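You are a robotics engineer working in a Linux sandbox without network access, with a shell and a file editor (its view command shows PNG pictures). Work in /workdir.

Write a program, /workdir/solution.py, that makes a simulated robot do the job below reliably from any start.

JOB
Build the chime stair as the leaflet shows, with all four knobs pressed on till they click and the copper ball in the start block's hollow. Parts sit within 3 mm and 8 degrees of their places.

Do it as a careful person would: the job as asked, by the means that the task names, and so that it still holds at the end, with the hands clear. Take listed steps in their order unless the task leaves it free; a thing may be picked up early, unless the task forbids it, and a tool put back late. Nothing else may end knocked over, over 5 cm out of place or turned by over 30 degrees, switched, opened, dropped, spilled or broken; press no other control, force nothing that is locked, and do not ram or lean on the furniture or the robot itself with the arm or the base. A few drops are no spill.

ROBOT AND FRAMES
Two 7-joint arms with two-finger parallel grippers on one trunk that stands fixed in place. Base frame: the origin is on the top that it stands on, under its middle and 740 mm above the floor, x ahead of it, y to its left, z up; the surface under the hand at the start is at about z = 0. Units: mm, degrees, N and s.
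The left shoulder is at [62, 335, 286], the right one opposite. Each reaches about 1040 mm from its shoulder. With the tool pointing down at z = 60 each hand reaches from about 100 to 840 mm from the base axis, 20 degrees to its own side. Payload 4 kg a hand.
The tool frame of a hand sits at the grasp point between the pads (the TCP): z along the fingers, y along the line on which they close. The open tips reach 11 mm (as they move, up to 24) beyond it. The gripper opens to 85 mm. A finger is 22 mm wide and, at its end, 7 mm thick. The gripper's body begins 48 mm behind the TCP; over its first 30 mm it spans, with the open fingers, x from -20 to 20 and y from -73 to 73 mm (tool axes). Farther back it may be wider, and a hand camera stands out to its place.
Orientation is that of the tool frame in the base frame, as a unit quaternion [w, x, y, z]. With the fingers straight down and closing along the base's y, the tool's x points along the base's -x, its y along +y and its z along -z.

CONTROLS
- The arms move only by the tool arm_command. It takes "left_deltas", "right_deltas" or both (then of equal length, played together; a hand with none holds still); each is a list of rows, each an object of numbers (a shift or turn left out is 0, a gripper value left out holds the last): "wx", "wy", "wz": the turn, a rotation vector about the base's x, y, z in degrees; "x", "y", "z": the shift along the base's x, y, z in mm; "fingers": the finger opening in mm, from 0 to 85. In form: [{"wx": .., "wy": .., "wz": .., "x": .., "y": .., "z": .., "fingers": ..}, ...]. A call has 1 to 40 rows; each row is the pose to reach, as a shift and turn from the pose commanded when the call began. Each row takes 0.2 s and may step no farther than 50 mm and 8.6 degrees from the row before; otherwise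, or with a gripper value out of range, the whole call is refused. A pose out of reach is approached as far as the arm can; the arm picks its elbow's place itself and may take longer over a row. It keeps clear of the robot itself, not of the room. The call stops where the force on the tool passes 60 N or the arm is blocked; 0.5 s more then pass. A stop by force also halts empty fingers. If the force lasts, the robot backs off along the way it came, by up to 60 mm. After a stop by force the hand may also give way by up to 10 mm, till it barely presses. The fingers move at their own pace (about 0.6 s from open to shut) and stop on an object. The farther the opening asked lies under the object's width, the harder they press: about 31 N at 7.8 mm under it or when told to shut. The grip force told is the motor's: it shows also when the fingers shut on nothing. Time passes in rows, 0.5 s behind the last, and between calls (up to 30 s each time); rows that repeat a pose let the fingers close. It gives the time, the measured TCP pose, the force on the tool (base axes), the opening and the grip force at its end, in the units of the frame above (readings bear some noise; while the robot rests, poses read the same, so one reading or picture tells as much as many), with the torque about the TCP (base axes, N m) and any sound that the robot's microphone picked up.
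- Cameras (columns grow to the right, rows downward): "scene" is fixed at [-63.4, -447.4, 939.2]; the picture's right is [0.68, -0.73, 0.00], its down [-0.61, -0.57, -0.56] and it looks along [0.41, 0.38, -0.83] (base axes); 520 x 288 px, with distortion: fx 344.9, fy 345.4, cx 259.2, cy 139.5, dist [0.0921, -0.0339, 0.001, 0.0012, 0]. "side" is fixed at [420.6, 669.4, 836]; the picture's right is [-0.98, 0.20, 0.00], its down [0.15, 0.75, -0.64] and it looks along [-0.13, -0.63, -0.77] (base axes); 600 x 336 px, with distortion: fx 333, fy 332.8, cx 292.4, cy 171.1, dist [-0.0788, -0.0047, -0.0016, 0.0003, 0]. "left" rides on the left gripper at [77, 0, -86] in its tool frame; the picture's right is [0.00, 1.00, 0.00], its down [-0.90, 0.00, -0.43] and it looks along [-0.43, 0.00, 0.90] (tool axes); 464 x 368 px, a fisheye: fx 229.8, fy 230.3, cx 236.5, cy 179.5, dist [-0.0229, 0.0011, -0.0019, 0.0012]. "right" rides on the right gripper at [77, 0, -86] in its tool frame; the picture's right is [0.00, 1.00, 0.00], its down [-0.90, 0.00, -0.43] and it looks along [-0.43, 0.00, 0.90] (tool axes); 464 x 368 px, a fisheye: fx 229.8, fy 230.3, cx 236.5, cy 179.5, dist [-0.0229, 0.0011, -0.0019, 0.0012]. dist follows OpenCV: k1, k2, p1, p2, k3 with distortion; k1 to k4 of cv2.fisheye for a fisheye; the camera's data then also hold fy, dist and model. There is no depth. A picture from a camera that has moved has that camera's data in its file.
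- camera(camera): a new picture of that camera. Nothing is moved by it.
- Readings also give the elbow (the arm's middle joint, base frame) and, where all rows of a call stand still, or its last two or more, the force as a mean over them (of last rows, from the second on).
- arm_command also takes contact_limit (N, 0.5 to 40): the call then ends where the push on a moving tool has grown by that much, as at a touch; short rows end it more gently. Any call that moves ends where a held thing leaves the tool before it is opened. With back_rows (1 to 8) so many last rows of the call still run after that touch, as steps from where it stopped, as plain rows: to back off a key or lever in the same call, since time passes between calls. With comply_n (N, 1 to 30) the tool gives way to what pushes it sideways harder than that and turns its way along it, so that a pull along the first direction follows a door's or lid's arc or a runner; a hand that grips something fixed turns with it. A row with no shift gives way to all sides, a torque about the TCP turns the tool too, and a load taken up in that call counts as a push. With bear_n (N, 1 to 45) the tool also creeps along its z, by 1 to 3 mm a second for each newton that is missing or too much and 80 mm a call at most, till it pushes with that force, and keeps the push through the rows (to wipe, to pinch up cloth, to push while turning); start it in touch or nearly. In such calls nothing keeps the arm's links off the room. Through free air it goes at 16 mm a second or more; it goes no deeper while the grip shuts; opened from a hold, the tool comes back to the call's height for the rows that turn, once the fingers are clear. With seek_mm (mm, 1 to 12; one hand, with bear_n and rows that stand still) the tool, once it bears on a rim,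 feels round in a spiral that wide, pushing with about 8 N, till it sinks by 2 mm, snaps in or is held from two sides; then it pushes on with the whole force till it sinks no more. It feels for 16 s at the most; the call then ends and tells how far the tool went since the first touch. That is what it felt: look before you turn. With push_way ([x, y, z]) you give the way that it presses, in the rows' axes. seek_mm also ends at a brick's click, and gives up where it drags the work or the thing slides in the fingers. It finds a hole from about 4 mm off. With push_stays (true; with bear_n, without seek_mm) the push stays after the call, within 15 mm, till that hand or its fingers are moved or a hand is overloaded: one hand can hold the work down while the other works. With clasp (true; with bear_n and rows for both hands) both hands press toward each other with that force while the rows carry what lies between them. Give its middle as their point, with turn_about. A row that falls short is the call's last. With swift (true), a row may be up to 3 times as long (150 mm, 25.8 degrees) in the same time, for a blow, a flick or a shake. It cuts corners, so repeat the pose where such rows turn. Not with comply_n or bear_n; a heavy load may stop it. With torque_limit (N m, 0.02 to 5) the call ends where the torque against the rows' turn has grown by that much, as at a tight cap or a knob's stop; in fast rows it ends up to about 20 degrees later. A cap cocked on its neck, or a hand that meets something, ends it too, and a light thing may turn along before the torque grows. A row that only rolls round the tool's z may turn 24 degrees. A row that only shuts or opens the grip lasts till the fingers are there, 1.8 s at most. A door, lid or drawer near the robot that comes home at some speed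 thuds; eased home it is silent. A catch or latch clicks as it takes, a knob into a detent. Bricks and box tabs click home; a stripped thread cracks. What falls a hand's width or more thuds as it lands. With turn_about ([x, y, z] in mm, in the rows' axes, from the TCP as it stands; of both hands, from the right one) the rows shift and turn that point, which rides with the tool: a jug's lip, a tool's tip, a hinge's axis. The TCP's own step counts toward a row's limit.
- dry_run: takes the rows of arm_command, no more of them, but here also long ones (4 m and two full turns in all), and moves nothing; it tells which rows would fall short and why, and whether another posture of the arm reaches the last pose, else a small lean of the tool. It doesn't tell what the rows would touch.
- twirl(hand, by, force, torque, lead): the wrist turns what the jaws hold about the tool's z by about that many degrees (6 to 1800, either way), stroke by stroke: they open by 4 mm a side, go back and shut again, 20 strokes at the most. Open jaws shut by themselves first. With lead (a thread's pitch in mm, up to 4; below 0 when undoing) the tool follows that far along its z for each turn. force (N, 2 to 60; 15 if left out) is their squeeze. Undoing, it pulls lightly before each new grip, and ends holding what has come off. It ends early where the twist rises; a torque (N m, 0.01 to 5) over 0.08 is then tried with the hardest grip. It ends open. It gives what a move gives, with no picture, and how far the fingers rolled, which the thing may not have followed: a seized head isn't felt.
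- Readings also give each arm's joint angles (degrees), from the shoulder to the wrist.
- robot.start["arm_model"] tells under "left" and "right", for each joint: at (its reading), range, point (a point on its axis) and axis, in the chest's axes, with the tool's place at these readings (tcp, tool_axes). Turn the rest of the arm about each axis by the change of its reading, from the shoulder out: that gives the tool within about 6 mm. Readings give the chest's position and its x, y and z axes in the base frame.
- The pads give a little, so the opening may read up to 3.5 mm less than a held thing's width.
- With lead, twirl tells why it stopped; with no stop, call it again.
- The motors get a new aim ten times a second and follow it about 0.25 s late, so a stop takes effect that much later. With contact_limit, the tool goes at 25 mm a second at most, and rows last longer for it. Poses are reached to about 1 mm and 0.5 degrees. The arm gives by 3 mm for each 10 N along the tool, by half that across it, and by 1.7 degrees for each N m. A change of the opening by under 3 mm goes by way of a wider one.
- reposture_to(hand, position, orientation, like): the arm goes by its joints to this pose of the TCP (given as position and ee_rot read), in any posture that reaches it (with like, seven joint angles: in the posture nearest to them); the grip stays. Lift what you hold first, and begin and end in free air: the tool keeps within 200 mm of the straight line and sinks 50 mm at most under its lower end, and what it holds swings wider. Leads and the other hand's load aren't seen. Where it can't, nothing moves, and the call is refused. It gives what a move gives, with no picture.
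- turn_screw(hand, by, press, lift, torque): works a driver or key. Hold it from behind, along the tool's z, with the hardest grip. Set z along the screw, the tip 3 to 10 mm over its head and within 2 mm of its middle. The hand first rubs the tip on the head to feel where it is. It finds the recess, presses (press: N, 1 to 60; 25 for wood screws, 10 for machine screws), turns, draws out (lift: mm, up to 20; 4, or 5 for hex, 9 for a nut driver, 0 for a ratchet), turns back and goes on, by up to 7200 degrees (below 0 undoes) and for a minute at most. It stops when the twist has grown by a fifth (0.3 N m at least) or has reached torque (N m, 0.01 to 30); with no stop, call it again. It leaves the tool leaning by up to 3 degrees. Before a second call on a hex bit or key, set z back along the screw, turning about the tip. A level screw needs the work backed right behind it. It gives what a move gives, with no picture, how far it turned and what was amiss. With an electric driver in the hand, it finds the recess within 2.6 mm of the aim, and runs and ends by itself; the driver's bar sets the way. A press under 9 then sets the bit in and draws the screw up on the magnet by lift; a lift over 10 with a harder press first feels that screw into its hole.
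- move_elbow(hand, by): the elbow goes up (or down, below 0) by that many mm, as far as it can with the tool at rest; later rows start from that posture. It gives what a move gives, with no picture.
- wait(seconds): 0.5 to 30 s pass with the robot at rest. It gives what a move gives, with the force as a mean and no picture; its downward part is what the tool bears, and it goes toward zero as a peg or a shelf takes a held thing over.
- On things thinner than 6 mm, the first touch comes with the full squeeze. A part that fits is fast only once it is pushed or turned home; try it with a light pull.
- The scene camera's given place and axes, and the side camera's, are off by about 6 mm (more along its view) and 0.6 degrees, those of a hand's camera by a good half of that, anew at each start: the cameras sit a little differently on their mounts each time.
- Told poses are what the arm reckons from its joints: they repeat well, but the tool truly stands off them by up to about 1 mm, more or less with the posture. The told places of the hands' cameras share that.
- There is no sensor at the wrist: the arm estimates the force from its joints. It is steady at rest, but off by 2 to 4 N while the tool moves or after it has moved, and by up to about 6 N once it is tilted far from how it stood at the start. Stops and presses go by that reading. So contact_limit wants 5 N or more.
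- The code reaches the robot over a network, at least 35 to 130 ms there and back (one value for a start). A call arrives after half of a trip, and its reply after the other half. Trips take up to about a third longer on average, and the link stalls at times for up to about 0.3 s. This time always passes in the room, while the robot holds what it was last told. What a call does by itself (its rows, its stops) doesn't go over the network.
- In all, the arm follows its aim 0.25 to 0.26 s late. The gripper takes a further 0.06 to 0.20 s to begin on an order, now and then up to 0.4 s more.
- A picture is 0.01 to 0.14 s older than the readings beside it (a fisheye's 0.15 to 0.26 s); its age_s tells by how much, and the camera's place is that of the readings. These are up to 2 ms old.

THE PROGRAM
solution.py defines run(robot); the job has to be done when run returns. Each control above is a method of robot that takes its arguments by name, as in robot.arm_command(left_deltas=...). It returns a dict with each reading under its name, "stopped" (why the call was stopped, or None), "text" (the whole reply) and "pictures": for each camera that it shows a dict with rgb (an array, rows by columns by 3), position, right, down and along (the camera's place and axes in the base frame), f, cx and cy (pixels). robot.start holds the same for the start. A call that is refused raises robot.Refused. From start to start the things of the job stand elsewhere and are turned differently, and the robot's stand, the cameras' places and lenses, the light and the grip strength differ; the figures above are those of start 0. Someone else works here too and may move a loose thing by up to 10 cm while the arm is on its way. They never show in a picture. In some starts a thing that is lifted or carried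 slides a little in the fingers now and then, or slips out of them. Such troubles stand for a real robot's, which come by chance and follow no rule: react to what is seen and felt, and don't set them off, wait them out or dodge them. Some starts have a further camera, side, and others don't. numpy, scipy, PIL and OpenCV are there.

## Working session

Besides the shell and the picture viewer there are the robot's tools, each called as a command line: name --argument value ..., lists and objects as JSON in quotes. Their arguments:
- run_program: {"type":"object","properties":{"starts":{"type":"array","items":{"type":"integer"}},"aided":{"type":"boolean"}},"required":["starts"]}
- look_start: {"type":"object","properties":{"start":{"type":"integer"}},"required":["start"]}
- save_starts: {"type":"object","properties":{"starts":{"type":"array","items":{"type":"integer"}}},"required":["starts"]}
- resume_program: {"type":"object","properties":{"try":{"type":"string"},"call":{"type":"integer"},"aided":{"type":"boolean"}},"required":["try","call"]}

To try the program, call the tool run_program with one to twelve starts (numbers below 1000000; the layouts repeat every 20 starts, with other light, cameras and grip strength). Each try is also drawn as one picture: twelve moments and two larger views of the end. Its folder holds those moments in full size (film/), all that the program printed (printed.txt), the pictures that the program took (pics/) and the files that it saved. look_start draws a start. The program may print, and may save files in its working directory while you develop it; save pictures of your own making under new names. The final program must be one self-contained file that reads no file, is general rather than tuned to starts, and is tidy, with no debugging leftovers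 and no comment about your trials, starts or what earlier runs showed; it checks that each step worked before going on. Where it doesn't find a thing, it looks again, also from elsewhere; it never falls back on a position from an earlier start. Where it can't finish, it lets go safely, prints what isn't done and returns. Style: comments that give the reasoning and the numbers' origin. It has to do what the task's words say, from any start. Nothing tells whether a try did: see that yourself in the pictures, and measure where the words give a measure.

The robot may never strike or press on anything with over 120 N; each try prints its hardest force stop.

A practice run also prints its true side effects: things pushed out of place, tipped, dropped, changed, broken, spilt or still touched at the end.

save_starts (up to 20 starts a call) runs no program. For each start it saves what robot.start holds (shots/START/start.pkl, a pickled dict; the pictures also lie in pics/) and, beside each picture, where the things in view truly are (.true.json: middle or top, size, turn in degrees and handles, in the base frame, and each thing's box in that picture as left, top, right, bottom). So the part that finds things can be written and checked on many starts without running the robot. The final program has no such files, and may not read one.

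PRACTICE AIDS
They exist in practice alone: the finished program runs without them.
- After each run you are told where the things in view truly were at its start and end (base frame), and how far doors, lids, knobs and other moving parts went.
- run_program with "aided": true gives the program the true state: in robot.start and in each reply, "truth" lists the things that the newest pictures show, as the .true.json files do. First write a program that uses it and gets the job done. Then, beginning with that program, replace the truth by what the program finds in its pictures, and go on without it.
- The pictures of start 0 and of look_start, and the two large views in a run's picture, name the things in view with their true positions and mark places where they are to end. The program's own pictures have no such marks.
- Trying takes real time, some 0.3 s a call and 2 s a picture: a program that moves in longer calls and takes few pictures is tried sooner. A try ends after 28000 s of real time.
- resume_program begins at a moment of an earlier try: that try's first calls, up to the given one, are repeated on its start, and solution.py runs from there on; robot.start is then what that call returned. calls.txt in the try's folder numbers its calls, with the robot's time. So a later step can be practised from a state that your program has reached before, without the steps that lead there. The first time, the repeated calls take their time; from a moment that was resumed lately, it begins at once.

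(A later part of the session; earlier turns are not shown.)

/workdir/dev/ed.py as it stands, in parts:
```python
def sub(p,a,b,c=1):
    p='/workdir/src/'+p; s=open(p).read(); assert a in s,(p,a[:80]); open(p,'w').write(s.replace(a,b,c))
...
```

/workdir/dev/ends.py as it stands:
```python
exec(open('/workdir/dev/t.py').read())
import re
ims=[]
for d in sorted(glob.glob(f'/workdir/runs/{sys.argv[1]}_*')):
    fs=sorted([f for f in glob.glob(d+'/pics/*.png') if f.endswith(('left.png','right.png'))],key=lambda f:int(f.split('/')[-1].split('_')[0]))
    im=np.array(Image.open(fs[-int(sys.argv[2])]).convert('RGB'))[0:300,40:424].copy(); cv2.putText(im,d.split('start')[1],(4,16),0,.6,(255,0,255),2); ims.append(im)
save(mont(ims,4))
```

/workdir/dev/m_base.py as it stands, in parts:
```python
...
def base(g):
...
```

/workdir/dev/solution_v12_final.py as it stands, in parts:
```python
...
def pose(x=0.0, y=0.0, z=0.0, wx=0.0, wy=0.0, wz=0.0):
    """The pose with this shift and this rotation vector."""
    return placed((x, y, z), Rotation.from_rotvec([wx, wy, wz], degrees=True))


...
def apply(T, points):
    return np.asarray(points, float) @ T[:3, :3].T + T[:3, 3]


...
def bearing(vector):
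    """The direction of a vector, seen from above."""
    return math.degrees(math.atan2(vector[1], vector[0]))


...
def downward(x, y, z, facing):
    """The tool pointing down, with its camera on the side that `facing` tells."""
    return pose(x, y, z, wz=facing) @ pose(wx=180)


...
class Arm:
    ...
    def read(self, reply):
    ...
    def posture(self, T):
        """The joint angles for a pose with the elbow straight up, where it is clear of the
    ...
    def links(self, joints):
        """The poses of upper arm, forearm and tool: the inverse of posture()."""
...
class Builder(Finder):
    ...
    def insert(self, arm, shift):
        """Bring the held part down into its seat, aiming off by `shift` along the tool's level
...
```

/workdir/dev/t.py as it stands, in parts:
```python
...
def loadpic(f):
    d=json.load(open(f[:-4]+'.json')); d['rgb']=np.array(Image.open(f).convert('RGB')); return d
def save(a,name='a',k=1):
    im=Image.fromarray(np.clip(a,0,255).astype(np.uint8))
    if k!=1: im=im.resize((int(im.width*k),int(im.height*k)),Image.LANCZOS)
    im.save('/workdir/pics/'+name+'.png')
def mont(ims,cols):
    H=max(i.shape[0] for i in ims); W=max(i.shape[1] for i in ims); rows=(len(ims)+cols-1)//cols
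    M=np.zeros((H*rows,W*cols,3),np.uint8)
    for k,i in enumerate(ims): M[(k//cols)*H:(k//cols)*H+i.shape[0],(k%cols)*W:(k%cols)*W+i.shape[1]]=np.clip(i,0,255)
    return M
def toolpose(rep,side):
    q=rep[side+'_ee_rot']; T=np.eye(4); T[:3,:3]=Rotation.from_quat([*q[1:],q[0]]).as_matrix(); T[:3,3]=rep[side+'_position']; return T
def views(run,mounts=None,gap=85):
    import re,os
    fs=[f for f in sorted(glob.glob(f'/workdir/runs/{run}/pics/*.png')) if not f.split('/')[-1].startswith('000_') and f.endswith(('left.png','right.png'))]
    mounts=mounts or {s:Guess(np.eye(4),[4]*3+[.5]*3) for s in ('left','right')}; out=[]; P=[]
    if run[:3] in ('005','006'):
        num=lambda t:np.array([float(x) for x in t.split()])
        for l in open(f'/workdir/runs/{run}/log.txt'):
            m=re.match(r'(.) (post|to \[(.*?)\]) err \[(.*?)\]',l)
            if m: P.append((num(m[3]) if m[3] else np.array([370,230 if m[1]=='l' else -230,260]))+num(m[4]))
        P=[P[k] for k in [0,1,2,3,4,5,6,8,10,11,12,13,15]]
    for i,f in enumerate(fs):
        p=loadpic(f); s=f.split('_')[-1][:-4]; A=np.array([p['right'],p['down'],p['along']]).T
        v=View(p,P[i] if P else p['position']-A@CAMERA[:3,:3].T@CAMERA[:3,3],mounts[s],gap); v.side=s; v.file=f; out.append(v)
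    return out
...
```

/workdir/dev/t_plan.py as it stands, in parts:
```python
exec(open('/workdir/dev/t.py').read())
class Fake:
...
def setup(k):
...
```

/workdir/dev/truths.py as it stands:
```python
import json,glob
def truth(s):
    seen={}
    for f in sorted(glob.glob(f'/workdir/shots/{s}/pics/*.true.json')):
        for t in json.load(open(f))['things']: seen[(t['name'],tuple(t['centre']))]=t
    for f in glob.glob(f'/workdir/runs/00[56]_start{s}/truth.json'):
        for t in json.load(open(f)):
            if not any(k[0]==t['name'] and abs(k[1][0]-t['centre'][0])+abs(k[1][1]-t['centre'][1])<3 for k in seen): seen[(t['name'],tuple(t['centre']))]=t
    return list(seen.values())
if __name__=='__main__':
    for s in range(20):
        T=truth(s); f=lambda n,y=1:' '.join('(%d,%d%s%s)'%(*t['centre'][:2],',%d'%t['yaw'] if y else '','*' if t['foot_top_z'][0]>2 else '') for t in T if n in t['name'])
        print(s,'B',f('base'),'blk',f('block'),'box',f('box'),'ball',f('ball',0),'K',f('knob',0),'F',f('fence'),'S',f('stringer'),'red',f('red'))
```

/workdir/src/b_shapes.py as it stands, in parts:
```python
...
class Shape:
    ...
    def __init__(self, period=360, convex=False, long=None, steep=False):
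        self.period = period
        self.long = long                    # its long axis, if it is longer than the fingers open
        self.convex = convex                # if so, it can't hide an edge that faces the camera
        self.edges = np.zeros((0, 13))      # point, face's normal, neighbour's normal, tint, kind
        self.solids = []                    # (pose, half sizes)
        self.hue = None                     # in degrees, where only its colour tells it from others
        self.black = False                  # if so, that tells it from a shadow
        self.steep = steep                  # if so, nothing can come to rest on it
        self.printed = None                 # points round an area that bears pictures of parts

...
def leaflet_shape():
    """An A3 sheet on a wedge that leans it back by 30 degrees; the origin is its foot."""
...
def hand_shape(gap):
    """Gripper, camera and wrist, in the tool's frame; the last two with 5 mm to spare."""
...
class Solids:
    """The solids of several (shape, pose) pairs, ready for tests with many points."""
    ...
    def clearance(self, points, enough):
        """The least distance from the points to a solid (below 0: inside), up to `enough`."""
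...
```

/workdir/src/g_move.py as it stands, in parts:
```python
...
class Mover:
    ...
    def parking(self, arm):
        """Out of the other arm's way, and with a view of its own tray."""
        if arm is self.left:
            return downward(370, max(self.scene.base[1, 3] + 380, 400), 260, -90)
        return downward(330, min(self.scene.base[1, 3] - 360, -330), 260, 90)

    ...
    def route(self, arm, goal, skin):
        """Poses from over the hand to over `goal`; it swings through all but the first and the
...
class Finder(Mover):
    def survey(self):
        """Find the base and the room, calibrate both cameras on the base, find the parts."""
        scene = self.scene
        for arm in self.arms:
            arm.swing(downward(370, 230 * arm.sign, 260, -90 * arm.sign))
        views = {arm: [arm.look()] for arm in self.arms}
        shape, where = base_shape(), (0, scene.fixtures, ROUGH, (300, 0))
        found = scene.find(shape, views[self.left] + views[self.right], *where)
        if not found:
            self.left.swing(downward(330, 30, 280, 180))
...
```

```bash
cd /workdir && cat > /tmp/r7.py <<'E'
exec(open('/workdir/dev/t_plan.py').read().split("if __name__")[0])
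import re
L={int(m[1]):pose(float(m[2]),float(m[3])) for m in re.finditer(r'\ds (\d+) .*?-> \[ *(\S+) +(\S+)',open('/tmp/o1').read()+open('/tmp/o2').read())}
for k in range(20):
    b=setup(k); s=b.scene; s.fixtures=s.fixtures[:3]; s.trays=[]
    for p in s.parts: p.T=None
    leaf=Solids([(leaflet_shape(),L[k])]); sk=hand_shape(85).skin; least=200
    b.left.T=downward(370,230,260,-90); b.right.T=b.parking(b.right)
    for arm in b.arms:
        x,y=s.base[:2,3]; out=bearing(s.base[:3,3]-arm.shoulder)
        for goal in [downward(x,y,165,out+t*arm.sign) for t in (-115,0,115)]+[b.parking(arm)]:
            r=b.route(arm,goal,sk); J=[arm.posture(T) for T in r[:-1]]
            for a,c in zip(J,J[1:]):
                for q in np.linspace(a,c,10): least=min(least,leaf.clearance(apply(arm.links(q)[2],sk),200))
            arm.T=r[-1]
    print(k,round(least),end=' | ',flush=True)
E
python3 /tmp/r7.py; cat > /tmp/v.py <<'E'
exec(open('/workdir/dev/t.py').read())
d='/workdir/runs/021_start116/pics/'
fs=sorted([f for f in glob.glob(d+'*.png') if f.endswith(('left.png','right.png'))],key=lambda f:int(f.split('/')[-1].split('_')[0]))
ims=[]
for f in fs[-32:-2]:
    p=loadpic(f); im=p['rgb'][20:320,60:410].copy(); cv2.putText(im,f.split('/')[-1][:5]+' %s'%np.round(p['position']),(4,16),0,.5,(255,0,255),2); ims.append(im)
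save(mont(ims,6),k=.8)
E
python3 /tmp/v.py
```

```text
0 184 | 1 182 | 2 200 | 3 200 | 4 153 | 5 149 | 6 106 | 7 162 | 8 177 | 9 200 | 10 176 | 11 163 | 12 193 | 13 200 | 14 193 | 15 200 | 16 200 | 17 125 | 18 160 | 19 139 | 
```

View /workdir/pics/a.png

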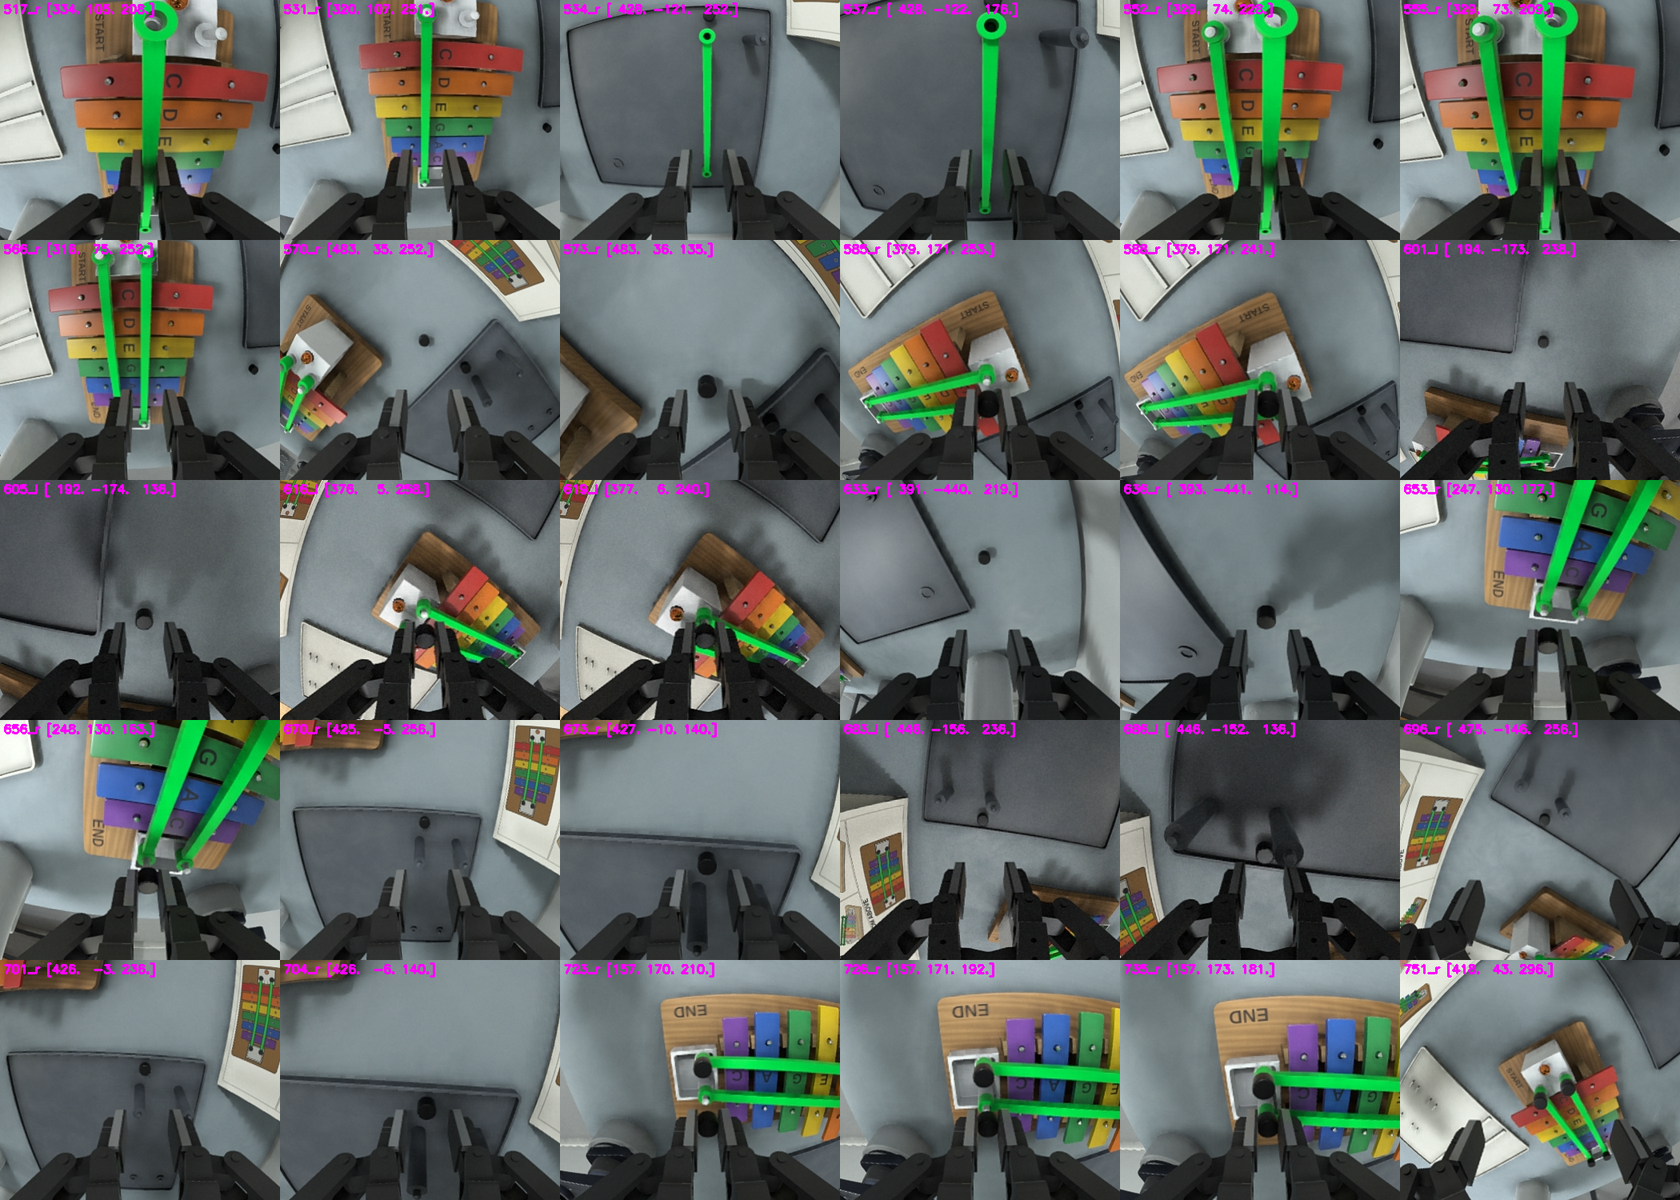

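```bash
cd /workdir && python3 - <<'E'
import sys; sys.path.insert(0,'dev')
from ed import sub
sub('g_move.py','''        """Find the base and the room, calibrate both cameras on the base, find the parts."""''','''        """Find the base and the walls, calibrate both cameras on the base, then find the rest."""''')
sub('b_shapes.py',"# its long axis, if it is longer than the fingers open","# its long axis, if it is longer than the fingers open")
E
python3 dev/build.py final && python3 dev/lint.py | tail -4; cp -r src dev/src_v13; cp solution.py dev/solution_v13_final.py; python3 -c "import solution"; diff dev/solution_v12_final.py solution.py; grep -n "DBG\|note(\|open(" solution.py
```

```text
2471 lines
unused globals ['run']
unused methods ['run']
unused attrs set()
long []
399c399
<     shape = Shape(steep=True)
---
>     shape = Shape(long=Y, steep=True)
1744c1744
<         """Find the base and the room, calibrate both cameras on the base, find the parts."""
---
>         """Find the base and the walls, calibrate both cameras on the base, then find the rest."""
1749,1762c1749,1756
<         first = views[self.left] + views[self.right]
< 
<         def landmark(name, shape, **where):
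<             found = scene.find(shape, first, 0, scene.fixtures, ROUGH, **where)
<             if not found:
<                 self.left.swing(downward(330, 30, 280, 180))
<                 found = scene.find(shape, [self.left.look()], 0, scene.fixtures, ROUGH, **where)
<             if not found:
<                 raise Trouble(f'the {name} was not found')
<             return levelled(found[0][1], 0)
< 
<         scene.base = landmark('base', base_shape(), centre=(300, 0))
<         leaflet = leaflet_shape()
<         scene.fixtures.append((leaflet, landmark('leaflet', leaflet, centre=(520, 50), yaws=(0,))))
---
>         shape, where = base_shape(), (0, scene.fixtures, ROUGH, (300, 0))
>         found = scene.find(shape, views[self.left] + views[self.right], *where)
>         if not found:
>             self.left.swing(downward(330, 30, 280, 180))
>             found = scene.find(shape, [self.left.look()], *where)
>         if not found:
>             raise Trouble('the base was not found')
>         scene.base = levelled(found[0][1], 0)
1777a1772
>         self.find_leaflet(views[self.left] + views[self.right])
1799a1795,1809
> 
>     def find_leaflet(self, views):
>         """It stands at the far wall, beyond where the hands have been so far. Its foot matches
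>         anywhere along itself and its sides are white on white, so it takes many views, and
>         calibrated ones, to tell where it ends."""
>         scene, shape, others = self.scene, leaflet_shape(), self.scene.everything()
>         for y in (None, -150, 150):
>             if y is not None:
>                 views = self.view_from(300, scene.base[1, 3] + y, height=280)
>             found = scene.find(shape, views, 0, others, centre=(520, 50), yaws=(0,))
>             if found:
>                 _, T = scene.refit(shape, found[0][1], views, others, thorough=True)
>                 scene.fixtures.append((shape, levelled(T, 0)))
>                 return
>         raise Trouble('the leaflet was not found')
```

run_program --starts '[123,124,125,126,127,128,129,130,131,133,134,143]'

```text
start 123: the program ran to its end; ended at 1320 s after 685 calls; force stops 0; side effects: none; picture: runs/023_start123/film.png
truly, at the start (base frame, mm): chime stair base middle [238.0, 30.0, 11.0], turned 178.0 degrees; stepped stringer middle [401.0, 309.0, 42.0], turned -85.0 degrees; stepped stringer middle [455.0, 314.0, 42.0], turned -85.0 degrees; start block middle [460.0, -18.0, 53.0], turned -97.0 degrees; end box middle [274.0, -496.0, 25.0], turned -130.0 degrees; red chime bar middle [282.0, 274.0, 16.0], turned -85.0 degrees; orange chime bar middle [269.0, 424.0, 16.0], turned -85.0 degrees; yellow chime bar middle [290.0, 174.0, 16.0], turned -85.0 degrees; green chime bar middle [273.0, 374.0, 16.0], turned -85.0 degrees; blue chime bar middle [286.0, 224.0, 16.0], turned -85.0 degrees; purple chime bar middle [278.0, 324.0, 16.0], turned -85.0 degrees; copper ball middle [340.0, -378.0, 10.0], turned -80.0 degrees; sloping fence middle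 [427.0, -310.0, 46.0], turned -90.0 degrees; sloping fence middle [481.0, -310.0, 46.0], turned -90.0 degrees; push-on knob middle [421.0, 82.0, 7.0], turned -6.0 degrees; push-on knob middle [175.0, -360.0, 7.0], turned 82.0 degrees
truly, at the end (base frame, mm): chime stair base middle [238.0, 30.0, 11.0], turned 178.0 degrees; stepped stringer middle [240.0, 66.0, 54.0], turned -178.0 degrees; stepped stringer middle [237.0, -5.0, 54.0], turned 173.0 degrees; start block middle [344.0, 26.0, 69.0], turned 178.0 degrees; end box middle [132.0, 35.0, 41.0], turned 178.0 degrees; red chime bar middle [306.0, 27.0, 85.0], turned 177.0 degrees; orange chime bar middle [279.0, 28.0, 77.0], turned 177.0 degrees; yellow chime bar middle [252.0, 29.0, 69.0], turned 177.0 degrees; green chime bar middle [225.0, 31.0, 61.0], turned 177.0 degrees; blue chime bar middle [197.0, 32.0, 53.0], turned 177.0 degrees; purple chime bar middle [170.0, 33.0, 45.0], turned 178.0 degrees; copper ball middle [357.0, 26.0, 98.0], turned -81.0 degrees; sloping fence middle [240.0, 46.0, 80.0], turned 178.0 degrees; sloping fence middle [238.0, 14.0, 80.0], turned 178.0 degrees; push-on knob middle [140.0, 18.0, 65.0], turned -70.0 degrees; push-on knob middle [337.0, 43.0, 122.0], turned 43.0 degrees
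The knob: the fingers have no room.
The chime stair is built.

start 124: the program ran to its end; ended at 1173 s after 667 calls; force stops 0; side effects: none; picture: runs/023_start124/film.png
truly, at the start (base frame, mm): chime stair base middle [320.0, -105.0, 11.0], turned -90.0 degrees; stepped stringer middle [403.0, 237.0, 42.0], turned -83.0 degrees; stepped stringer middle [456.0, 244.0, 42.0], turned -83.0 degrees; start block middle [251.0, -461.0, 57.0], turned 59.0 degrees; end box middle [193.0, -209.0, 25.0], turned 3.0 degrees; red chime bar middle [285.0, 198.0, 16.0], turned -83.0 degrees; orange chime bar middle [267.0, 347.0, 16.0], turned -83.0 degrees; yellow chime bar middle [297.0, 99.0, 16.0], turned -83.0 degrees; green chime bar middle [273.0, 297.0, 16.0], turned -83.0 degrees; blue chime bar middle [291.0, 148.0, 16.0], turned -83.0 degrees; purple chime bar middle [279.0, 247.0, 16.0], turned -83.0 degrees; copper ball middle [307.0, -246.0, 6.0], turned 14.0 degrees; sloping fence middle [427.0, -410.0, 46.0], turned -90.0 degrees; sloping fence middle [481.0, -410.0, 46.0], turned -90.0 degrees; push-on knob middle [322.0, -433.0, 11.0], turned 40.0 degrees; push-on knob middle [629.0, -420.0, 7.0], turned 97.0 degrees
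truly, at the end (base frame, mm): chime stair base middle [320.0, -105.0, 11.0], turned -90.0 degrees; stepped stringer middle [355.0, -105.0, 54.0], turned -95.0 degrees; stepped stringer middle [285.0, -105.0, 54.0], turned -85.0 degrees; start block middle [320.0, 1.0, 69.0], turned -90.0 degrees; end box middle [320.0, -211.0, 41.0], turned -90.0 degrees; red chime bar middle [321.0, -37.0, 85.0], turned -90.0 degrees; orange chime bar middle [321.0, -65.0, 77.0], turned -90.0 degrees; yellow chime bar middle [321.0, -92.0, 69.0], turned -90.0 degrees; green chime bar middle [321.0, -119.0, 61.0], turned -90.0 degrees; blue chime bar middle [320.0, -146.0, 53.0], turned -90.0 degrees; purple chime bar middle [320.0, -173.0, 45.0], turned -90.0 degrees; copper ball middle [319.0, 12.0, 98.0], turned 72.0 degrees; sloping fence middle [304.0, -104.0, 80.0], turned -90.0 degrees; sloping fence middle [336.0, -105.0, 80.0], turned -90.0 degrees; push-on knob middle [336.0, -7.0, 122.0], turned 100.0 degrees; push-on knob middle [336.0, -203.0, 65.0], turned 139.0 degrees
The ball: the fingers have no room.
The chime stair is built.

start 125: the program ran to its end; ended at 1218 s after 681 calls; force stops 0; side effects: none; picture: runs/023_start125/film.png
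truly, at the start (base frame, mm): chime stair base middle [270.0, -55.0, 11.0], turned -90.0 degrees; stepped stringer middle [358.0, 266.0, 42.0], turned -89.0 degrees; stepped stringer middle [412.0, 267.0, 42.0], turned -89.0 degrees; start block middle [611.0, -319.0, 53.0], turned 160.0 degrees; end box middle [411.0, -13.0, 25.0], turned 147.0 degrees; red chime bar middle [236.0, 239.0, 16.0], turned -89.0 degrees; orange chime bar middle [234.0, 389.0, 16.0], turned -89.0 degrees; yellow chime bar middle [238.0, 139.0, 16.0], turned -89.0 degrees; green chime bar middle [235.0, 339.0, 16.0], turned -89.0 degrees; blue chime bar middle [237.0, 189.0, 16.0], turned -89.0 degrees; purple chime bar middle [235.0, 289.0, 16.0], turned -89.0 degrees; copper ball middle [136.0, -165.0, 6.0], turned 179.0 degrees; sloping fence middle [377.0, -360.0, 46.0], turned -90.0 degrees; sloping fence middle [431.0, -360.0, 46.0], turned -90.0 degrees; push-on knob middle [321.0, -542.0, 7.0], turned 172.0 degrees; push-on knob middle [160.0, -58.0, 7.0], turned 29.0 degrees
truly, at the end (base frame, mm): chime stair base middle [270.0, -55.0, 11.0], turned -90.0 degrees; stepped stringer middle [235.0, -55.0, 54.0], turned -85.0 degrees; stepped stringer middle [305.0, -54.0, 54.0], turned -95.0 degrees; start block middle [270.0, 51.0, 69.0], turned -90.0 degrees; end box middle [270.0, -161.0, 41.0], turned -90.0 degrees; red chime bar middle [270.0, 13.0, 85.0], turned -89.0 degrees; orange chime bar middle [270.0, -15.0, 77.0], turned -89.0 degrees; yellow chime bar middle [271.0, -41.0, 69.0], turned -89.0 degrees; green chime bar middle [270.0, -68.0, 61.0], turned -89.0 degrees; blue chime bar middle [271.0, -96.0, 53.0], turned -89.0 degrees; purple chime bar middle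 [270.0, -123.0, 45.0], turned -89.0 degrees; copper ball middle [271.0, 62.0, 98.0], turned 129.0 degrees; sloping fence middle [254.0, -55.0, 80.0], turned -90.0 degrees; sloping fence middle [286.0, -55.0, 80.0], turned -90.0 degrees; push-on knob middle [286.0, 43.0, 122.0], turned -109.0 degrees; push-on knob middle [254.0, 43.0, 122.0], turned 49.0 degrees
The chime stair is built.

start 126: the program ran to its end; ended at 1266 s after 649 calls; force stops 0; side effects: none; picture: runs/023_start126/film.png
truly, at the start (base frame, mm): chime stair base middle [349.0, -55.0, 11.0], turned -86.0 degrees; stepped stringer middle [363.0, 282.0, 42.0], turned -88.0 degrees; stepped stringer middle [417.0, 283.0, 42.0], turned -88.0 degrees; start block middle [142.0, 42.0, 53.0], turned -109.0 degrees; end box middle [536.0, -329.0, 25.0], turned -62.0 degrees; red chime bar middle [241.0, 254.0, 16.0], turned -88.0 degrees; orange chime bar middle [237.0, 404.0, 16.0], turned -88.0 degrees; yellow chime bar middle [244.0, 154.0, 16.0], turned -88.0 degrees; green chime bar middle [239.0, 354.0, 16.0], turned -88.0 degrees; blue chime bar middle [243.0, 204.0, 16.0], turned -88.0 degrees; purple chime bar middle [240.0, 304.0, 16.0], turned -88.0 degrees; copper ball middle [195.0, -349.0, 10.0], turned -84.0 degrees; sloping fence middle [377.0, -360.0, 46.0], turned -90.0 degrees; sloping fence middle [431.0, -360.0, 46.0], turned -90.0 degrees; push-on knob middle [226.0, -494.0, 11.0], turned -22.0 degrees; push-on knob middle [342.0, -295.0, 11.0], turned 16.0 degrees
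truly, at the end (base frame, mm): chime stair base middle [349.0, -55.0, 11.0], turned -86.0 degrees; stepped stringer middle [314.0, -58.0, 54.0], turned -81.0 degrees; stepped stringer middle [384.0, -53.0, 54.0], turned -91.0 degrees; start block middle [342.0, 51.0, 69.0], turned -86.0 degrees; end box middle [356.0, -161.0, 41.0], turned -86.0 degrees; red chime bar middle [345.0, 12.0, 85.0], turned -87.0 degrees; orange chime bar middle [347.0, -15.0, 77.0], turned -87.0 degrees; yellow chime bar middle [349.0, -41.0, 69.0], turned -87.0 degrees; green chime bar middle [350.0, -69.0, 61.0], turned -87.0 degrees; blue chime bar middle [352.0, -96.0, 53.0], turned -87.0 degrees; purple chime bar middle [354.0, -124.0, 45.0], turned -87.0 degrees; copper ball middle [342.0, 63.0, 98.0], turned -166.0 degrees; sloping fence middle [333.0, -55.0, 80.0], turned -86.0 degrees; sloping fence middle [365.0, -53.0, 80.0], turned -86.0 degrees; push-on knob middle [371.0, -152.0, 65.0], turned -153.0 degrees; push-on knob middle [359.0, 44.0, 122.0], turned 54.0 degrees
The end box: it is not where it was.
The chime stair is built.

start 127: the program ran to its end; ended at 1204 s after 678 calls; force stops 0; side effects: none; picture: runs/023_start127/film.png
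truly, at the start (base frame, mm): chime stair base middle [345.0, -26.0, 11.0], turned 177.0 degrees; stepped stringer middle [427.0, 250.0, 42.0], turned -90.0 degrees; stepped stringer middle [481.0, 250.0, 42.0], turned -90.0 degrees; start block middle [393.0, -163.0, 53.0], turned 162.0 degrees; end box middle [163.0, -324.0, 25.0], turned -67.0 degrees; red chime bar middle [305.0, 225.0, 16.0], turned -90.0 degrees; orange chime bar middle [305.0, 375.0, 16.0], turned -90.0 degrees; yellow chime bar middle [305.0, 125.0, 16.0], turned -90.0 degrees; green chime bar middle [305.0, 325.0, 16.0], turned -90.0 degrees; blue chime bar middle [305.0, 175.0, 16.0], turned -90.0 degrees; purple chime bar middle [305.0, 275.0, 16.0], turned -90.0 degrees; copper ball middle [150.0, -513.0, 6.0], turned -153.0 degrees; sloping fence middle [427.0, -360.0, 46.0], turned -90.0 degrees; sloping fence middle [481.0, -360.0, 46.0], turned -90.0 degrees; push-on knob middle [453.0, -166.0, 7.0], turned 84.0 degrees; push-on knob middle [326.0, -409.0, 11.0], turned 93.0 degrees
truly, at the end (base frame, mm): chime stair base middle [345.0, -26.0, 11.0], turned 177.0 degrees; stepped stringer middle [343.0, -61.0, 54.0], turned 172.0 degrees; stepped stringer middle [347.0, 9.0, 54.0], turned -178.0 degrees; start block middle [451.0, -31.0, 69.0], turned 177.0 degrees; end box middle [239.0, -21.0, 41.0], turned 177.0 degrees; red chime bar middle [413.0, -30.0, 85.0], turned 177.0 degrees; orange chime bar middle [386.0, -28.0, 77.0], turned 177.0 degrees; yellow chime bar middle [358.0, -27.0, 69.0], turned 177.0 degrees; green chime bar middle [331.0, -26.0, 61.0], turned 177.0 degrees; blue chime bar middle [305.0, -25.0, 53.0], turned 177.0 degrees; purple chime bar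 middle [278.0, -23.0, 45.0], turned 177.0 degrees; copper ball middle [464.0, -31.0, 98.0], turned 84.0 degrees; sloping fence middle [345.0, -42.0, 80.0], turned 177.0 degrees; sloping fence middle [346.0, -10.0, 80.0], turned 177.0 degrees; push-on knob middle [444.0, -14.0, 122.0], turned 124.0 degrees; push-on knob middle [248.0, -5.0, 65.0], turned 112.0 degrees
The red bar: it slipped out of the fingers.
The chime stair is built.

start 128: the program ran to its end; ended at 1379 s after 750 calls; force stops 0; side effects: none; picture: runs/023_start128/film.png
truly, at the start (base frame, mm): chime stair base middle [219.0, 93.0, 11.0], turned -4.0 degrees; stepped stringer middle [359.0, 372.0, 42.0], turned -86.0 degrees; stepped stringer middle [413.0, 377.0, 42.0], turned -86.0 degrees; start block middle [303.0, -255.0, 57.0], turned 129.0 degrees; end box middle [190.0, -261.0, 29.0], turned -80.0 degrees; red chime bar middle [240.0, 338.0, 16.0], turned -86.0 degrees; orange chime bar middle [228.0, 488.0, 16.0], turned -86.0 degrees; yellow chime bar middle [247.0, 238.0, 16.0], turned -86.0 degrees; green chime bar middle [232.0, 438.0, 16.0], turned -86.0 degrees; blue chime bar middle [243.0, 288.0, 16.0], turned -86.0 degrees; purple chime bar middle [236.0, 388.0, 16.0], turned -86.0 degrees; copper ball middle [112.0, -187.0, 6.0], turned 40.0 degrees; sloping fence middle [365.0, -288.0, 46.0], turned -89.0 degrees; sloping fence middle [419.0, -287.0, 46.0], turned -89.0 degrees; push-on knob middle [395.0, -65.0, 7.0], turned 144.0 degrees; push-on knob middle [208.0, -360.0, 11.0], turned -57.0 degrees
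truly, at the end (base frame, mm): chime stair base middle [219.0, 93.0, 11.0], turned -4.0 degrees; stepped stringer middle [221.0, 129.0, 54.0], turned -9.0 degrees; stepped stringer middle [217.0, 58.0, 54.0], turned 1.0 degrees; start block middle [113.0, 100.0, 69.0], turned -4.0 degrees; end box middle [324.0, 87.0, 41.0], turned -4.0 degrees; red chime bar middle [152.0, 98.0, 85.0], turned -3.0 degrees; orange chime bar middle [178.0, 97.0, 77.0], turned -3.0 degrees; yellow chime bar middle [206.0, 95.0, 69.0], turned -3.0 degrees; green chime bar middle [232.0, 92.0, 61.0], turned -3.0 degrees; blue chime bar middle [259.0, 91.0, 53.0], turned -3.0 degrees; purple chime bar middle [286.0, 89.0, 45.0], turned -3.0 degrees; copper ball middle [100.0, 102.0, 98.0], turned 158.0 degrees; sloping fence middle [217.0, 78.0, 80.0], turned -4.0 degrees; sloping fence middle [219.0, 109.0, 80.0], turned -4.0 degrees; push-on knob middle [317.0, 103.0, 65.0], turned 144.0 degrees; push-on knob middle [315.0, 71.0, 65.0], turned -119.0 degrees
The chime stair is built.

start 129: the program ran to its end; ended at 2394 s after 1124 calls; force stops 0; side effects: none; picture: runs/023_start129/film.png
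truly, at the start (base frame, mm): chime stair base middle [228.0, 101.0, 11.0], turned 150.0 degrees; stepped stringer middle [421.0, 403.0, 42.0], turned -90.0 degrees; stepped stringer middle [475.0, 403.0, 42.0], turned -90.0 degrees; start block middle [283.0, -233.0, 57.0], turned 107.0 degrees; end box middle [468.0, -17.0, 25.0], turned -112.0 degrees; red chime bar middle [299.0, 378.0, 16.0], turned -90.0 degrees; orange chime bar middle [298.0, 528.0, 16.0], turned -90.0 degrees; yellow chime bar middle [299.0, 278.0, 16.0], turned -90.0 degrees; green chime bar middle [298.0, 478.0, 16.0], turned -90.0 degrees; blue chime bar middle [299.0, 328.0, 16.0], turned -90.0 degrees; purple chime bar middle [299.0, 428.0, 16.0], turned -90.0 degrees; copper ball middle [183.0, -77.0, 6.0], turned -5.0 degrees; sloping fence middle [427.0, -210.0, 46.0], turned -90.0 degrees; sloping fence middle [481.0, -210.0, 46.0], turned -90.0 degrees; push-on knob middle [385.0, -198.0, 11.0], turned -60.0 degrees; push-on knob middle [480.0, 149.0, 7.0], turned -48.0 degrees
truly, at the end (base frame, mm): chime stair base middle [228.0, 102.0, 11.0], turned 150.0 degrees; stepped stringer middle [210.0, 71.0, 54.0], turned 145.0 degrees; stepped stringer middle [246.0, 132.0, 54.0], turned 155.0 degrees; start block middle [320.0, 48.0, 69.0], turned 150.0 degrees; end box middle [137.0, 155.0, 41.0], turned 149.0 degrees; red chime bar middle [286.0, 68.0, 85.0], turned 150.0 degrees; orange chime bar middle [263.0, 81.0, 77.0], turned 150.0 degrees; yellow chime bar middle [240.0, 95.0, 69.0], turned 150.0 degrees; green chime bar middle [217.0, 108.0, 61.0], turned 149.0 degrees; blue chime bar middle [193.0, 121.0, 53.0], turned 150.0 degrees; purple chime bar middle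 [170.0, 135.0, 45.0], turned 150.0 degrees; sloping fence middle [237.0, 115.0, 80.0], turned 150.0 degrees; sloping fence middle [221.0, 88.0, 80.0], turned 150.0 degrees; push-on knob middle [135.0, 137.0, 65.0], turned -19.0 degrees; push-on knob middle [305.0, 38.0, 122.0], turned -29.0 degrees; push-on knob middle [152.0, 165.0, 65.0], turned 88.0 degrees
The red bar: it slipped out of the fingers.
The knob: the arm fell short.
The knob: it is not where it was.
The knob: it is not where it was.
The knob: it is not where it was.
The knob: it slipped out of the fingers.
The chime stair is built.

start 130: the program ran to its end; ended at 1209 s after 683 calls; force stops 0; side effects: none; picture: runs/023_start130/film.png
truly, at the start (base frame, mm): chime stair base middle [330.0, 197.0, 11.0], turned -94.0 degrees; stepped stringer middle [400.0, 537.0, 42.0], turned -82.0 degrees; stepped stringer middle [454.0, 544.0, 42.0], turned -82.0 degrees; start block middle [179.0, 31.0, 53.0], turned 175.0 degrees; end box middle [135.0, -241.0, 25.0], turned 49.0 degrees; red chime bar middle [283.0, 496.0, 16.0], turned -82.0 degrees; orange chime bar middle [263.0, 645.0, 16.0], turned -82.0 degrees; yellow chime bar middle [296.0, 397.0, 16.0], turned -82.0 degrees; green chime bar middle [270.0, 595.0, 16.0], turned -82.0 degrees; blue chime bar middle [289.0, 447.0, 16.0], turned -82.0 degrees; purple chime bar middle [276.0, 546.0, 16.0], turned -82.0 degrees; copper ball middle [212.0, 101.0, 6.0], turned 130.0 degrees; sloping fence middle [427.0, -110.0, 46.0], turned -90.0 degrees; sloping fence middle [481.0, -110.0, 46.0], turned -90.0 degrees; push-on knob middle [332.0, -243.0, 11.0], turned 2.0 degrees; push-on knob middle [490.0,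 156.0, 7.0], turned 23.0 degrees
truly, at the end (base frame, mm): chime stair base middle [330.0, 197.0, 11.0], turned -94.0 degrees; stepped stringer middle [366.0, 195.0, 54.0], turned -99.0 degrees; stepped stringer middle [295.0, 199.0, 54.0], turned -89.0 degrees; start block middle [337.0, 303.0, 69.0], turned -94.0 degrees; end box middle [324.0, 92.0, 41.0], turned -94.0 degrees; red chime bar middle [336.0, 264.0, 85.0], turned -94.0 degrees; orange chime bar middle [334.0, 238.0, 77.0], turned -93.0 degrees; yellow chime bar middle [332.0, 211.0, 69.0], turned -93.0 degrees; green chime bar middle [329.0, 184.0, 61.0], turned -93.0 degrees; blue chime bar middle [329.0, 156.0, 53.0], turned -93.0 degrees; purple chime bar middle [326.0, 130.0, 45.0], turned -93.0 degrees; copper ball middle [338.0, 316.0, 98.0], turned 89.0 degrees; sloping fence middle [315.0, 199.0, 80.0], turned -94.0 degrees; sloping fence middle [347.0, 197.0, 80.0], turned -94.0 degrees; push-on knob middle [340.0, 99.0, 65.0], turned 23.0 degrees; push-on knob middle [353.0, 294.0, 122.0], turned 60.0 degrees
The chime stair is built.

start 131: the program ran to its end; ended at 1410 s after 799 calls; force stops 0; side effects: none; picture: runs/023_start131/film.png
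truly, at the start (base frame, mm): chime stair base middle [330.0, 191.0, 11.0], turned 180.0 degrees; stepped stringer middle [415.0, 516.0, 42.0], turned -93.0 degrees; stepped stringer middle [469.0, 514.0, 42.0], turned -93.0 degrees; start block middle [296.0, -133.0, 57.0], turned -13.0 degrees; end box middle [147.0, -224.0, 25.0], turned 52.0 degrees; red chime bar middle [292.0, 497.0, 16.0], turned -93.0 degrees; orange chime bar middle [299.0, 647.0, 16.0], turned -93.0 degrees; yellow chime bar middle [288.0, 397.0, 16.0], turned -93.0 degrees; green chime bar middle [297.0, 597.0, 16.0], turned -93.0 degrees; blue chime bar middle [290.0, 447.0, 16.0], turned -93.0 degrees; purple chime bar middle [295.0, 547.0, 16.0], turned -93.0 degrees; copper ball middle [335.0, 9.0, 10.0], turned -169.0 degrees; sloping fence middle [427.0, -110.0, 46.0], turned -90.0 degrees; sloping fence middle [481.0, -110.0, 46.0], turned -90.0 degrees; push-on knob middle [390.0, -25.0, 11.0], turned -105.0 degrees; push-on knob middle [178.0, -94.0, 7.0], turned -179.0 degrees
truly, at the end (base frame, mm): chime stair base middle [330.0, 191.0, 11.0], turned 180.0 degrees; stepped stringer middle [330.0, 156.0, 54.0], turned 175.0 degrees; stepped stringer middle [331.0, 226.0, 54.0], turned -175.0 degrees; start block middle [436.0, 191.0, 69.0], turned 180.0 degrees; end box middle [224.0, 192.0, 41.0], turned 179.0 degrees; red chime bar middle [398.0, 190.0, 85.0], turned 180.0 degrees; orange chime bar middle [371.0, 191.0, 77.0], turned 179.0 degrees; yellow chime bar middle [344.0, 191.0, 69.0], turned 179.0 degrees; green chime bar middle [317.0, 191.0, 61.0], turned 179.0 degrees; blue chime bar middle [290.0, 191.0, 53.0], turned 180.0 degrees; purple chime bar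 middle [263.0, 191.0, 45.0], turned 179.0 degrees; sloping fence middle [331.0, 207.0, 80.0], turned 180.0 degrees; sloping fence middle [331.0, 176.0, 80.0], turned 180.0 degrees; push-on knob middle [429.0, 207.0, 122.0], turned -85.0 degrees; push-on knob middle [232.0, 208.0, 65.0], turned 120.0 degrees; push-on knob middle [232.0, 176.0, 65.0], turned -19.0 degrees
The blue bar: it slipped out of the fingers.
The start block: it would not go in.
The end box: it is not where it was.
The chime stair is built.

start 133: the program ran to its end; ended at 1205 s after 668 calls; force stops 0; side effects: none; picture: runs/023_start133/film.png
truly, at the start (base frame, mm): chime stair base middle [231.0, 19.0, 11.0], turned 1.0 degrees; stepped stringer middle [408.0, 316.0, 42.0], turned -86.0 degrees; stepped stringer middle [462.0, 320.0, 42.0], turned -86.0 degrees; start block middle [165.0, -441.0, 53.0], turned 97.0 degrees; end box middle [328.0, -327.0, 29.0], turned 123.0 degrees; red chime bar middle [288.0, 283.0, 16.0], turned -86.0 degrees; orange chime bar middle [278.0, 433.0, 16.0], turned -86.0 degrees; yellow chime bar middle [294.0, 183.0, 16.0], turned -86.0 degrees; green chime bar middle [281.0, 383.0, 16.0], turned -86.0 degrees; blue chime bar middle [291.0, 233.0, 16.0], turned -86.0 degrees; purple chime bar middle [284.0, 333.0, 16.0], turned -86.0 degrees; copper ball middle [383.0, -405.0, 10.0], turned -109.0 degrees; sloping fence middle [427.0, -310.0, 46.0], turned -90.0 degrees; sloping fence middle [481.0, -310.0, 46.0], turned -90.0 degrees; push-on knob middle [616.0, -315.0, 7.0], turned 122.0 degrees; push-on knob middle [362.0, -542.0, 7.0], turned 139.0 degrees
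truly, at the end (base frame, mm): chime stair base middle [231.0, 19.0, 11.0], turned 1.0 degrees; stepped stringer middle [231.0, -16.0, 54.0], turned 6.0 degrees; stepped stringer middle [230.0, 54.0, 54.0], turned -4.0 degrees; start block middle [125.0, 17.0, 69.0], turned 1.0 degrees; end box middle [337.0, 21.0, 41.0], turned 1.0 degrees; red chime bar middle [163.0, 18.0, 85.0], turned 2.0 degrees; orange chime bar middle [190.0, 19.0, 77.0], turned 2.0 degrees; yellow chime bar middle [217.0, 18.0, 69.0], turned 1.0 degrees; green chime bar middle [244.0, 20.0, 61.0], turned 2.0 degrees; blue chime bar middle [271.0, 20.0, 53.0], turned 2.0 degrees; purple chime bar middle [297.0, 20.0, 45.0], turned 1.0 degrees; sloping fence middle [230.0, 3.0, 80.0], turned 1.0 degrees; sloping fence middle [230.0, 35.0, 80.0], turned 1.0 degrees; push-on knob middle [132.0, 34.0, 122.0], turned -160.0 degrees; push-on knob middle [329.0, 5.0, 65.0], turned 163.0 degrees; push-on knob middle [328.0, 37.0, 65.0], turned 78.0 degrees
The chime stair is built.

start 134: the program ran to its end; ended at 1242 s after 668 calls; force stops 0; side effects: none; picture: runs/023_start134/film.png
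truly, at the start (base frame, mm): chime stair base middle [279.0, -31.0, 11.0], turned -178.0 degrees; stepped stringer middle [395.0, 294.0, 42.0], turned -80.0 degrees; stepped stringer middle [449.0, 303.0, 42.0], turned -80.0 degrees; start block middle [176.0, -201.0, 53.0], turned -38.0 degrees; end box middle [203.0, -528.0, 25.0], turned -124.0 degrees; red chime bar middle [279.0, 249.0, 16.0], turned -80.0 degrees; orange chime bar middle [254.0, 397.0, 16.0], turned -80.0 degrees; yellow chime bar middle [296.0, 150.0, 16.0], turned -80.0 degrees; green chime bar middle [262.0, 347.0, 16.0], turned -80.0 degrees; blue chime bar middle [288.0, 200.0, 16.0], turned -80.0 degrees; purple chime bar middle [271.0, 298.0, 16.0], turned -80.0 degrees; copper ball middle [460.0, -73.0, 6.0], turned 162.0 degrees; sloping fence middle [427.0, -360.0, 46.0], turned -90.0 degrees; sloping fence middle [481.0, -360.0, 46.0], turned -90.0 degrees; push-on knob middle [313.0, -337.0, 11.0], turned 57.0 degrees; push-on knob middle [176.0, -284.0, 7.0], turned 107.0 degrees
truly, at the end (base frame, mm): chime stair base middle [279.0, -31.0, 11.0], turned -178.0 degrees; stepped stringer middle [278.0, 4.0, 54.0], turned -173.0 degrees; stepped stringer middle [281.0, -67.0, 54.0], turned 177.0 degrees; start block middle [385.0, -27.0, 69.0], turned -178.0 degrees; end box middle [173.0, -36.0, 41.0], turned -178.0 degrees; red chime bar middle [347.0, -29.0, 85.0], turned -178.0 degrees; orange chime bar middle [320.0, -30.0, 77.0], turned -177.0 degrees; yellow chime bar middle [293.0, -31.0, 69.0], turned -177.0 degrees; green chime bar middle [266.0, -32.0, 61.0], turned -178.0 degrees; blue chime bar middle [239.0, -32.0, 53.0], turned -177.0 degrees; purple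 chime bar middle [212.0, -35.0, 45.0], turned -177.0 degrees; sloping fence middle [281.0, -47.0, 80.0], turned -178.0 degrees; sloping fence middle [279.0, -15.0, 80.0], turned -178.0 degrees; push-on knob middle [181.0, -19.0, 65.0], turned 78.0 degrees; push-on knob middle [182.0, -51.0, 65.0], turned 108.0 degrees; push-on knob middle [378.0, -43.0, 122.0], turned 92.0 degrees
The chime stair is built.

start 143: the program ran to its end; ended at 1191 s after 666 calls; force stops 0; side effects: none; picture: runs/023_start143/film.png
truly, at the start (base frame, mm): chime stair base middle [238.0, 30.0, 11.0], turned 178.0 degrees; stepped stringer middle [401.0, 309.0, 42.0], turned -85.0 degrees; stepped stringer middle [455.0, 314.0, 42.0], turned -85.0 degrees; start block middle [460.0, -18.0, 53.0], turned -97.0 degrees; end box middle [274.0, -496.0, 25.0], turned -130.0 degrees; red chime bar middle [282.0, 274.0, 16.0], turned -85.0 degrees; orange chime bar middle [269.0, 424.0, 16.0], turned -85.0 degrees; yellow chime bar middle [290.0, 174.0, 16.0], turned -85.0 degrees; green chime bar middle [273.0, 374.0, 16.0], turned -85.0 degrees; blue chime bar middle [286.0, 224.0, 16.0], turned -85.0 degrees; purple chime bar middle [278.0, 324.0, 16.0], turned -85.0 degrees; copper ball middle [340.0, -378.0, 10.0], turned -80.0 degrees; sloping fence middle [427.0, -310.0, 46.0], turned -90.0 degrees; sloping fence middle [481.0, -310.0, 46.0], turned -90.0 degrees; push-on knob middle [421.0, 82.0, 7.0], turned -6.0 degrees; push-on knob middle [175.0, -360.0, 7.0], turned 82.0 degrees
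truly, at the end (base frame, mm): chime stair base middle [238.0, 30.0, 11.0], turned 178.0 degrees; stepped stringer middle [240.0, 66.0, 54.0], turned -177.0 degrees; stepped stringer middle [236.0, -5.0, 54.0], turned 173.0 degrees; start block middle [344.0, 26.0, 69.0], turned 178.0 degrees; end box middle [132.0, 35.0, 41.0], turned 178.0 degrees; red chime bar middle [306.0, 27.0, 85.0], turned 177.0 degrees; orange chime bar middle [278.0, 29.0, 77.0], turned 177.0 degrees; yellow chime bar middle [252.0, 29.0, 69.0], turned 177.0 degrees; green chime bar middle [225.0, 31.0, 61.0], turned 177.0 degrees; blue chime bar middle [198.0, 33.0, 53.0], turned 177.0 degrees; purple chime bar middle [171.0, 33.0, 45.0], turned 177.0 degrees; copper ball middle [355.0, 26.0, 98.0], turned -79.0 degrees; sloping fence middle [239.0, 46.0, 80.0], turned 178.0 degrees; sloping fence middle [238.0, 14.0, 80.0], turned 178.0 degrees; push-on knob middle [337.0, 42.0, 122.0], turned 14.0 degrees; push-on knob middle [140.0, 19.0, 65.0], turned 103.0 degrees
The chime stair is built.
```

```bash
cd /workdir; cat > /tmp/v.py <<'E'
exec(open('/workdir/dev/t.py').read())
ims=[]
for d in sorted(glob.glob('/workdir/runs/%s_*'%sys.argv[1])):
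    fs=sorted(glob.glob(d+'/film/*.png')); a,b=(np.array(Image.open(f).convert('RGB')) for f in (fs[0],fs[-1]))
    im=((a.astype(float)+b)/2).astype(np.uint8); im=cv2.resize(im,(480,300),interpolation=cv2.INTER_AREA); cv2.putText(im,d.split('start')[1],(4,16),0,.6,(255,0,255),2); ims.append(im)
save(mont(ims,4),name=sys.argv[2])
E
python3 /tmp/v.py 023 b; python3 dev/ends.py 023 2; cp pics/a.png pics/c.png; python3 dev/ends.py 023 1; cmp solution.py runs/023_start143/solution.py && echo same
```

```text
same
```

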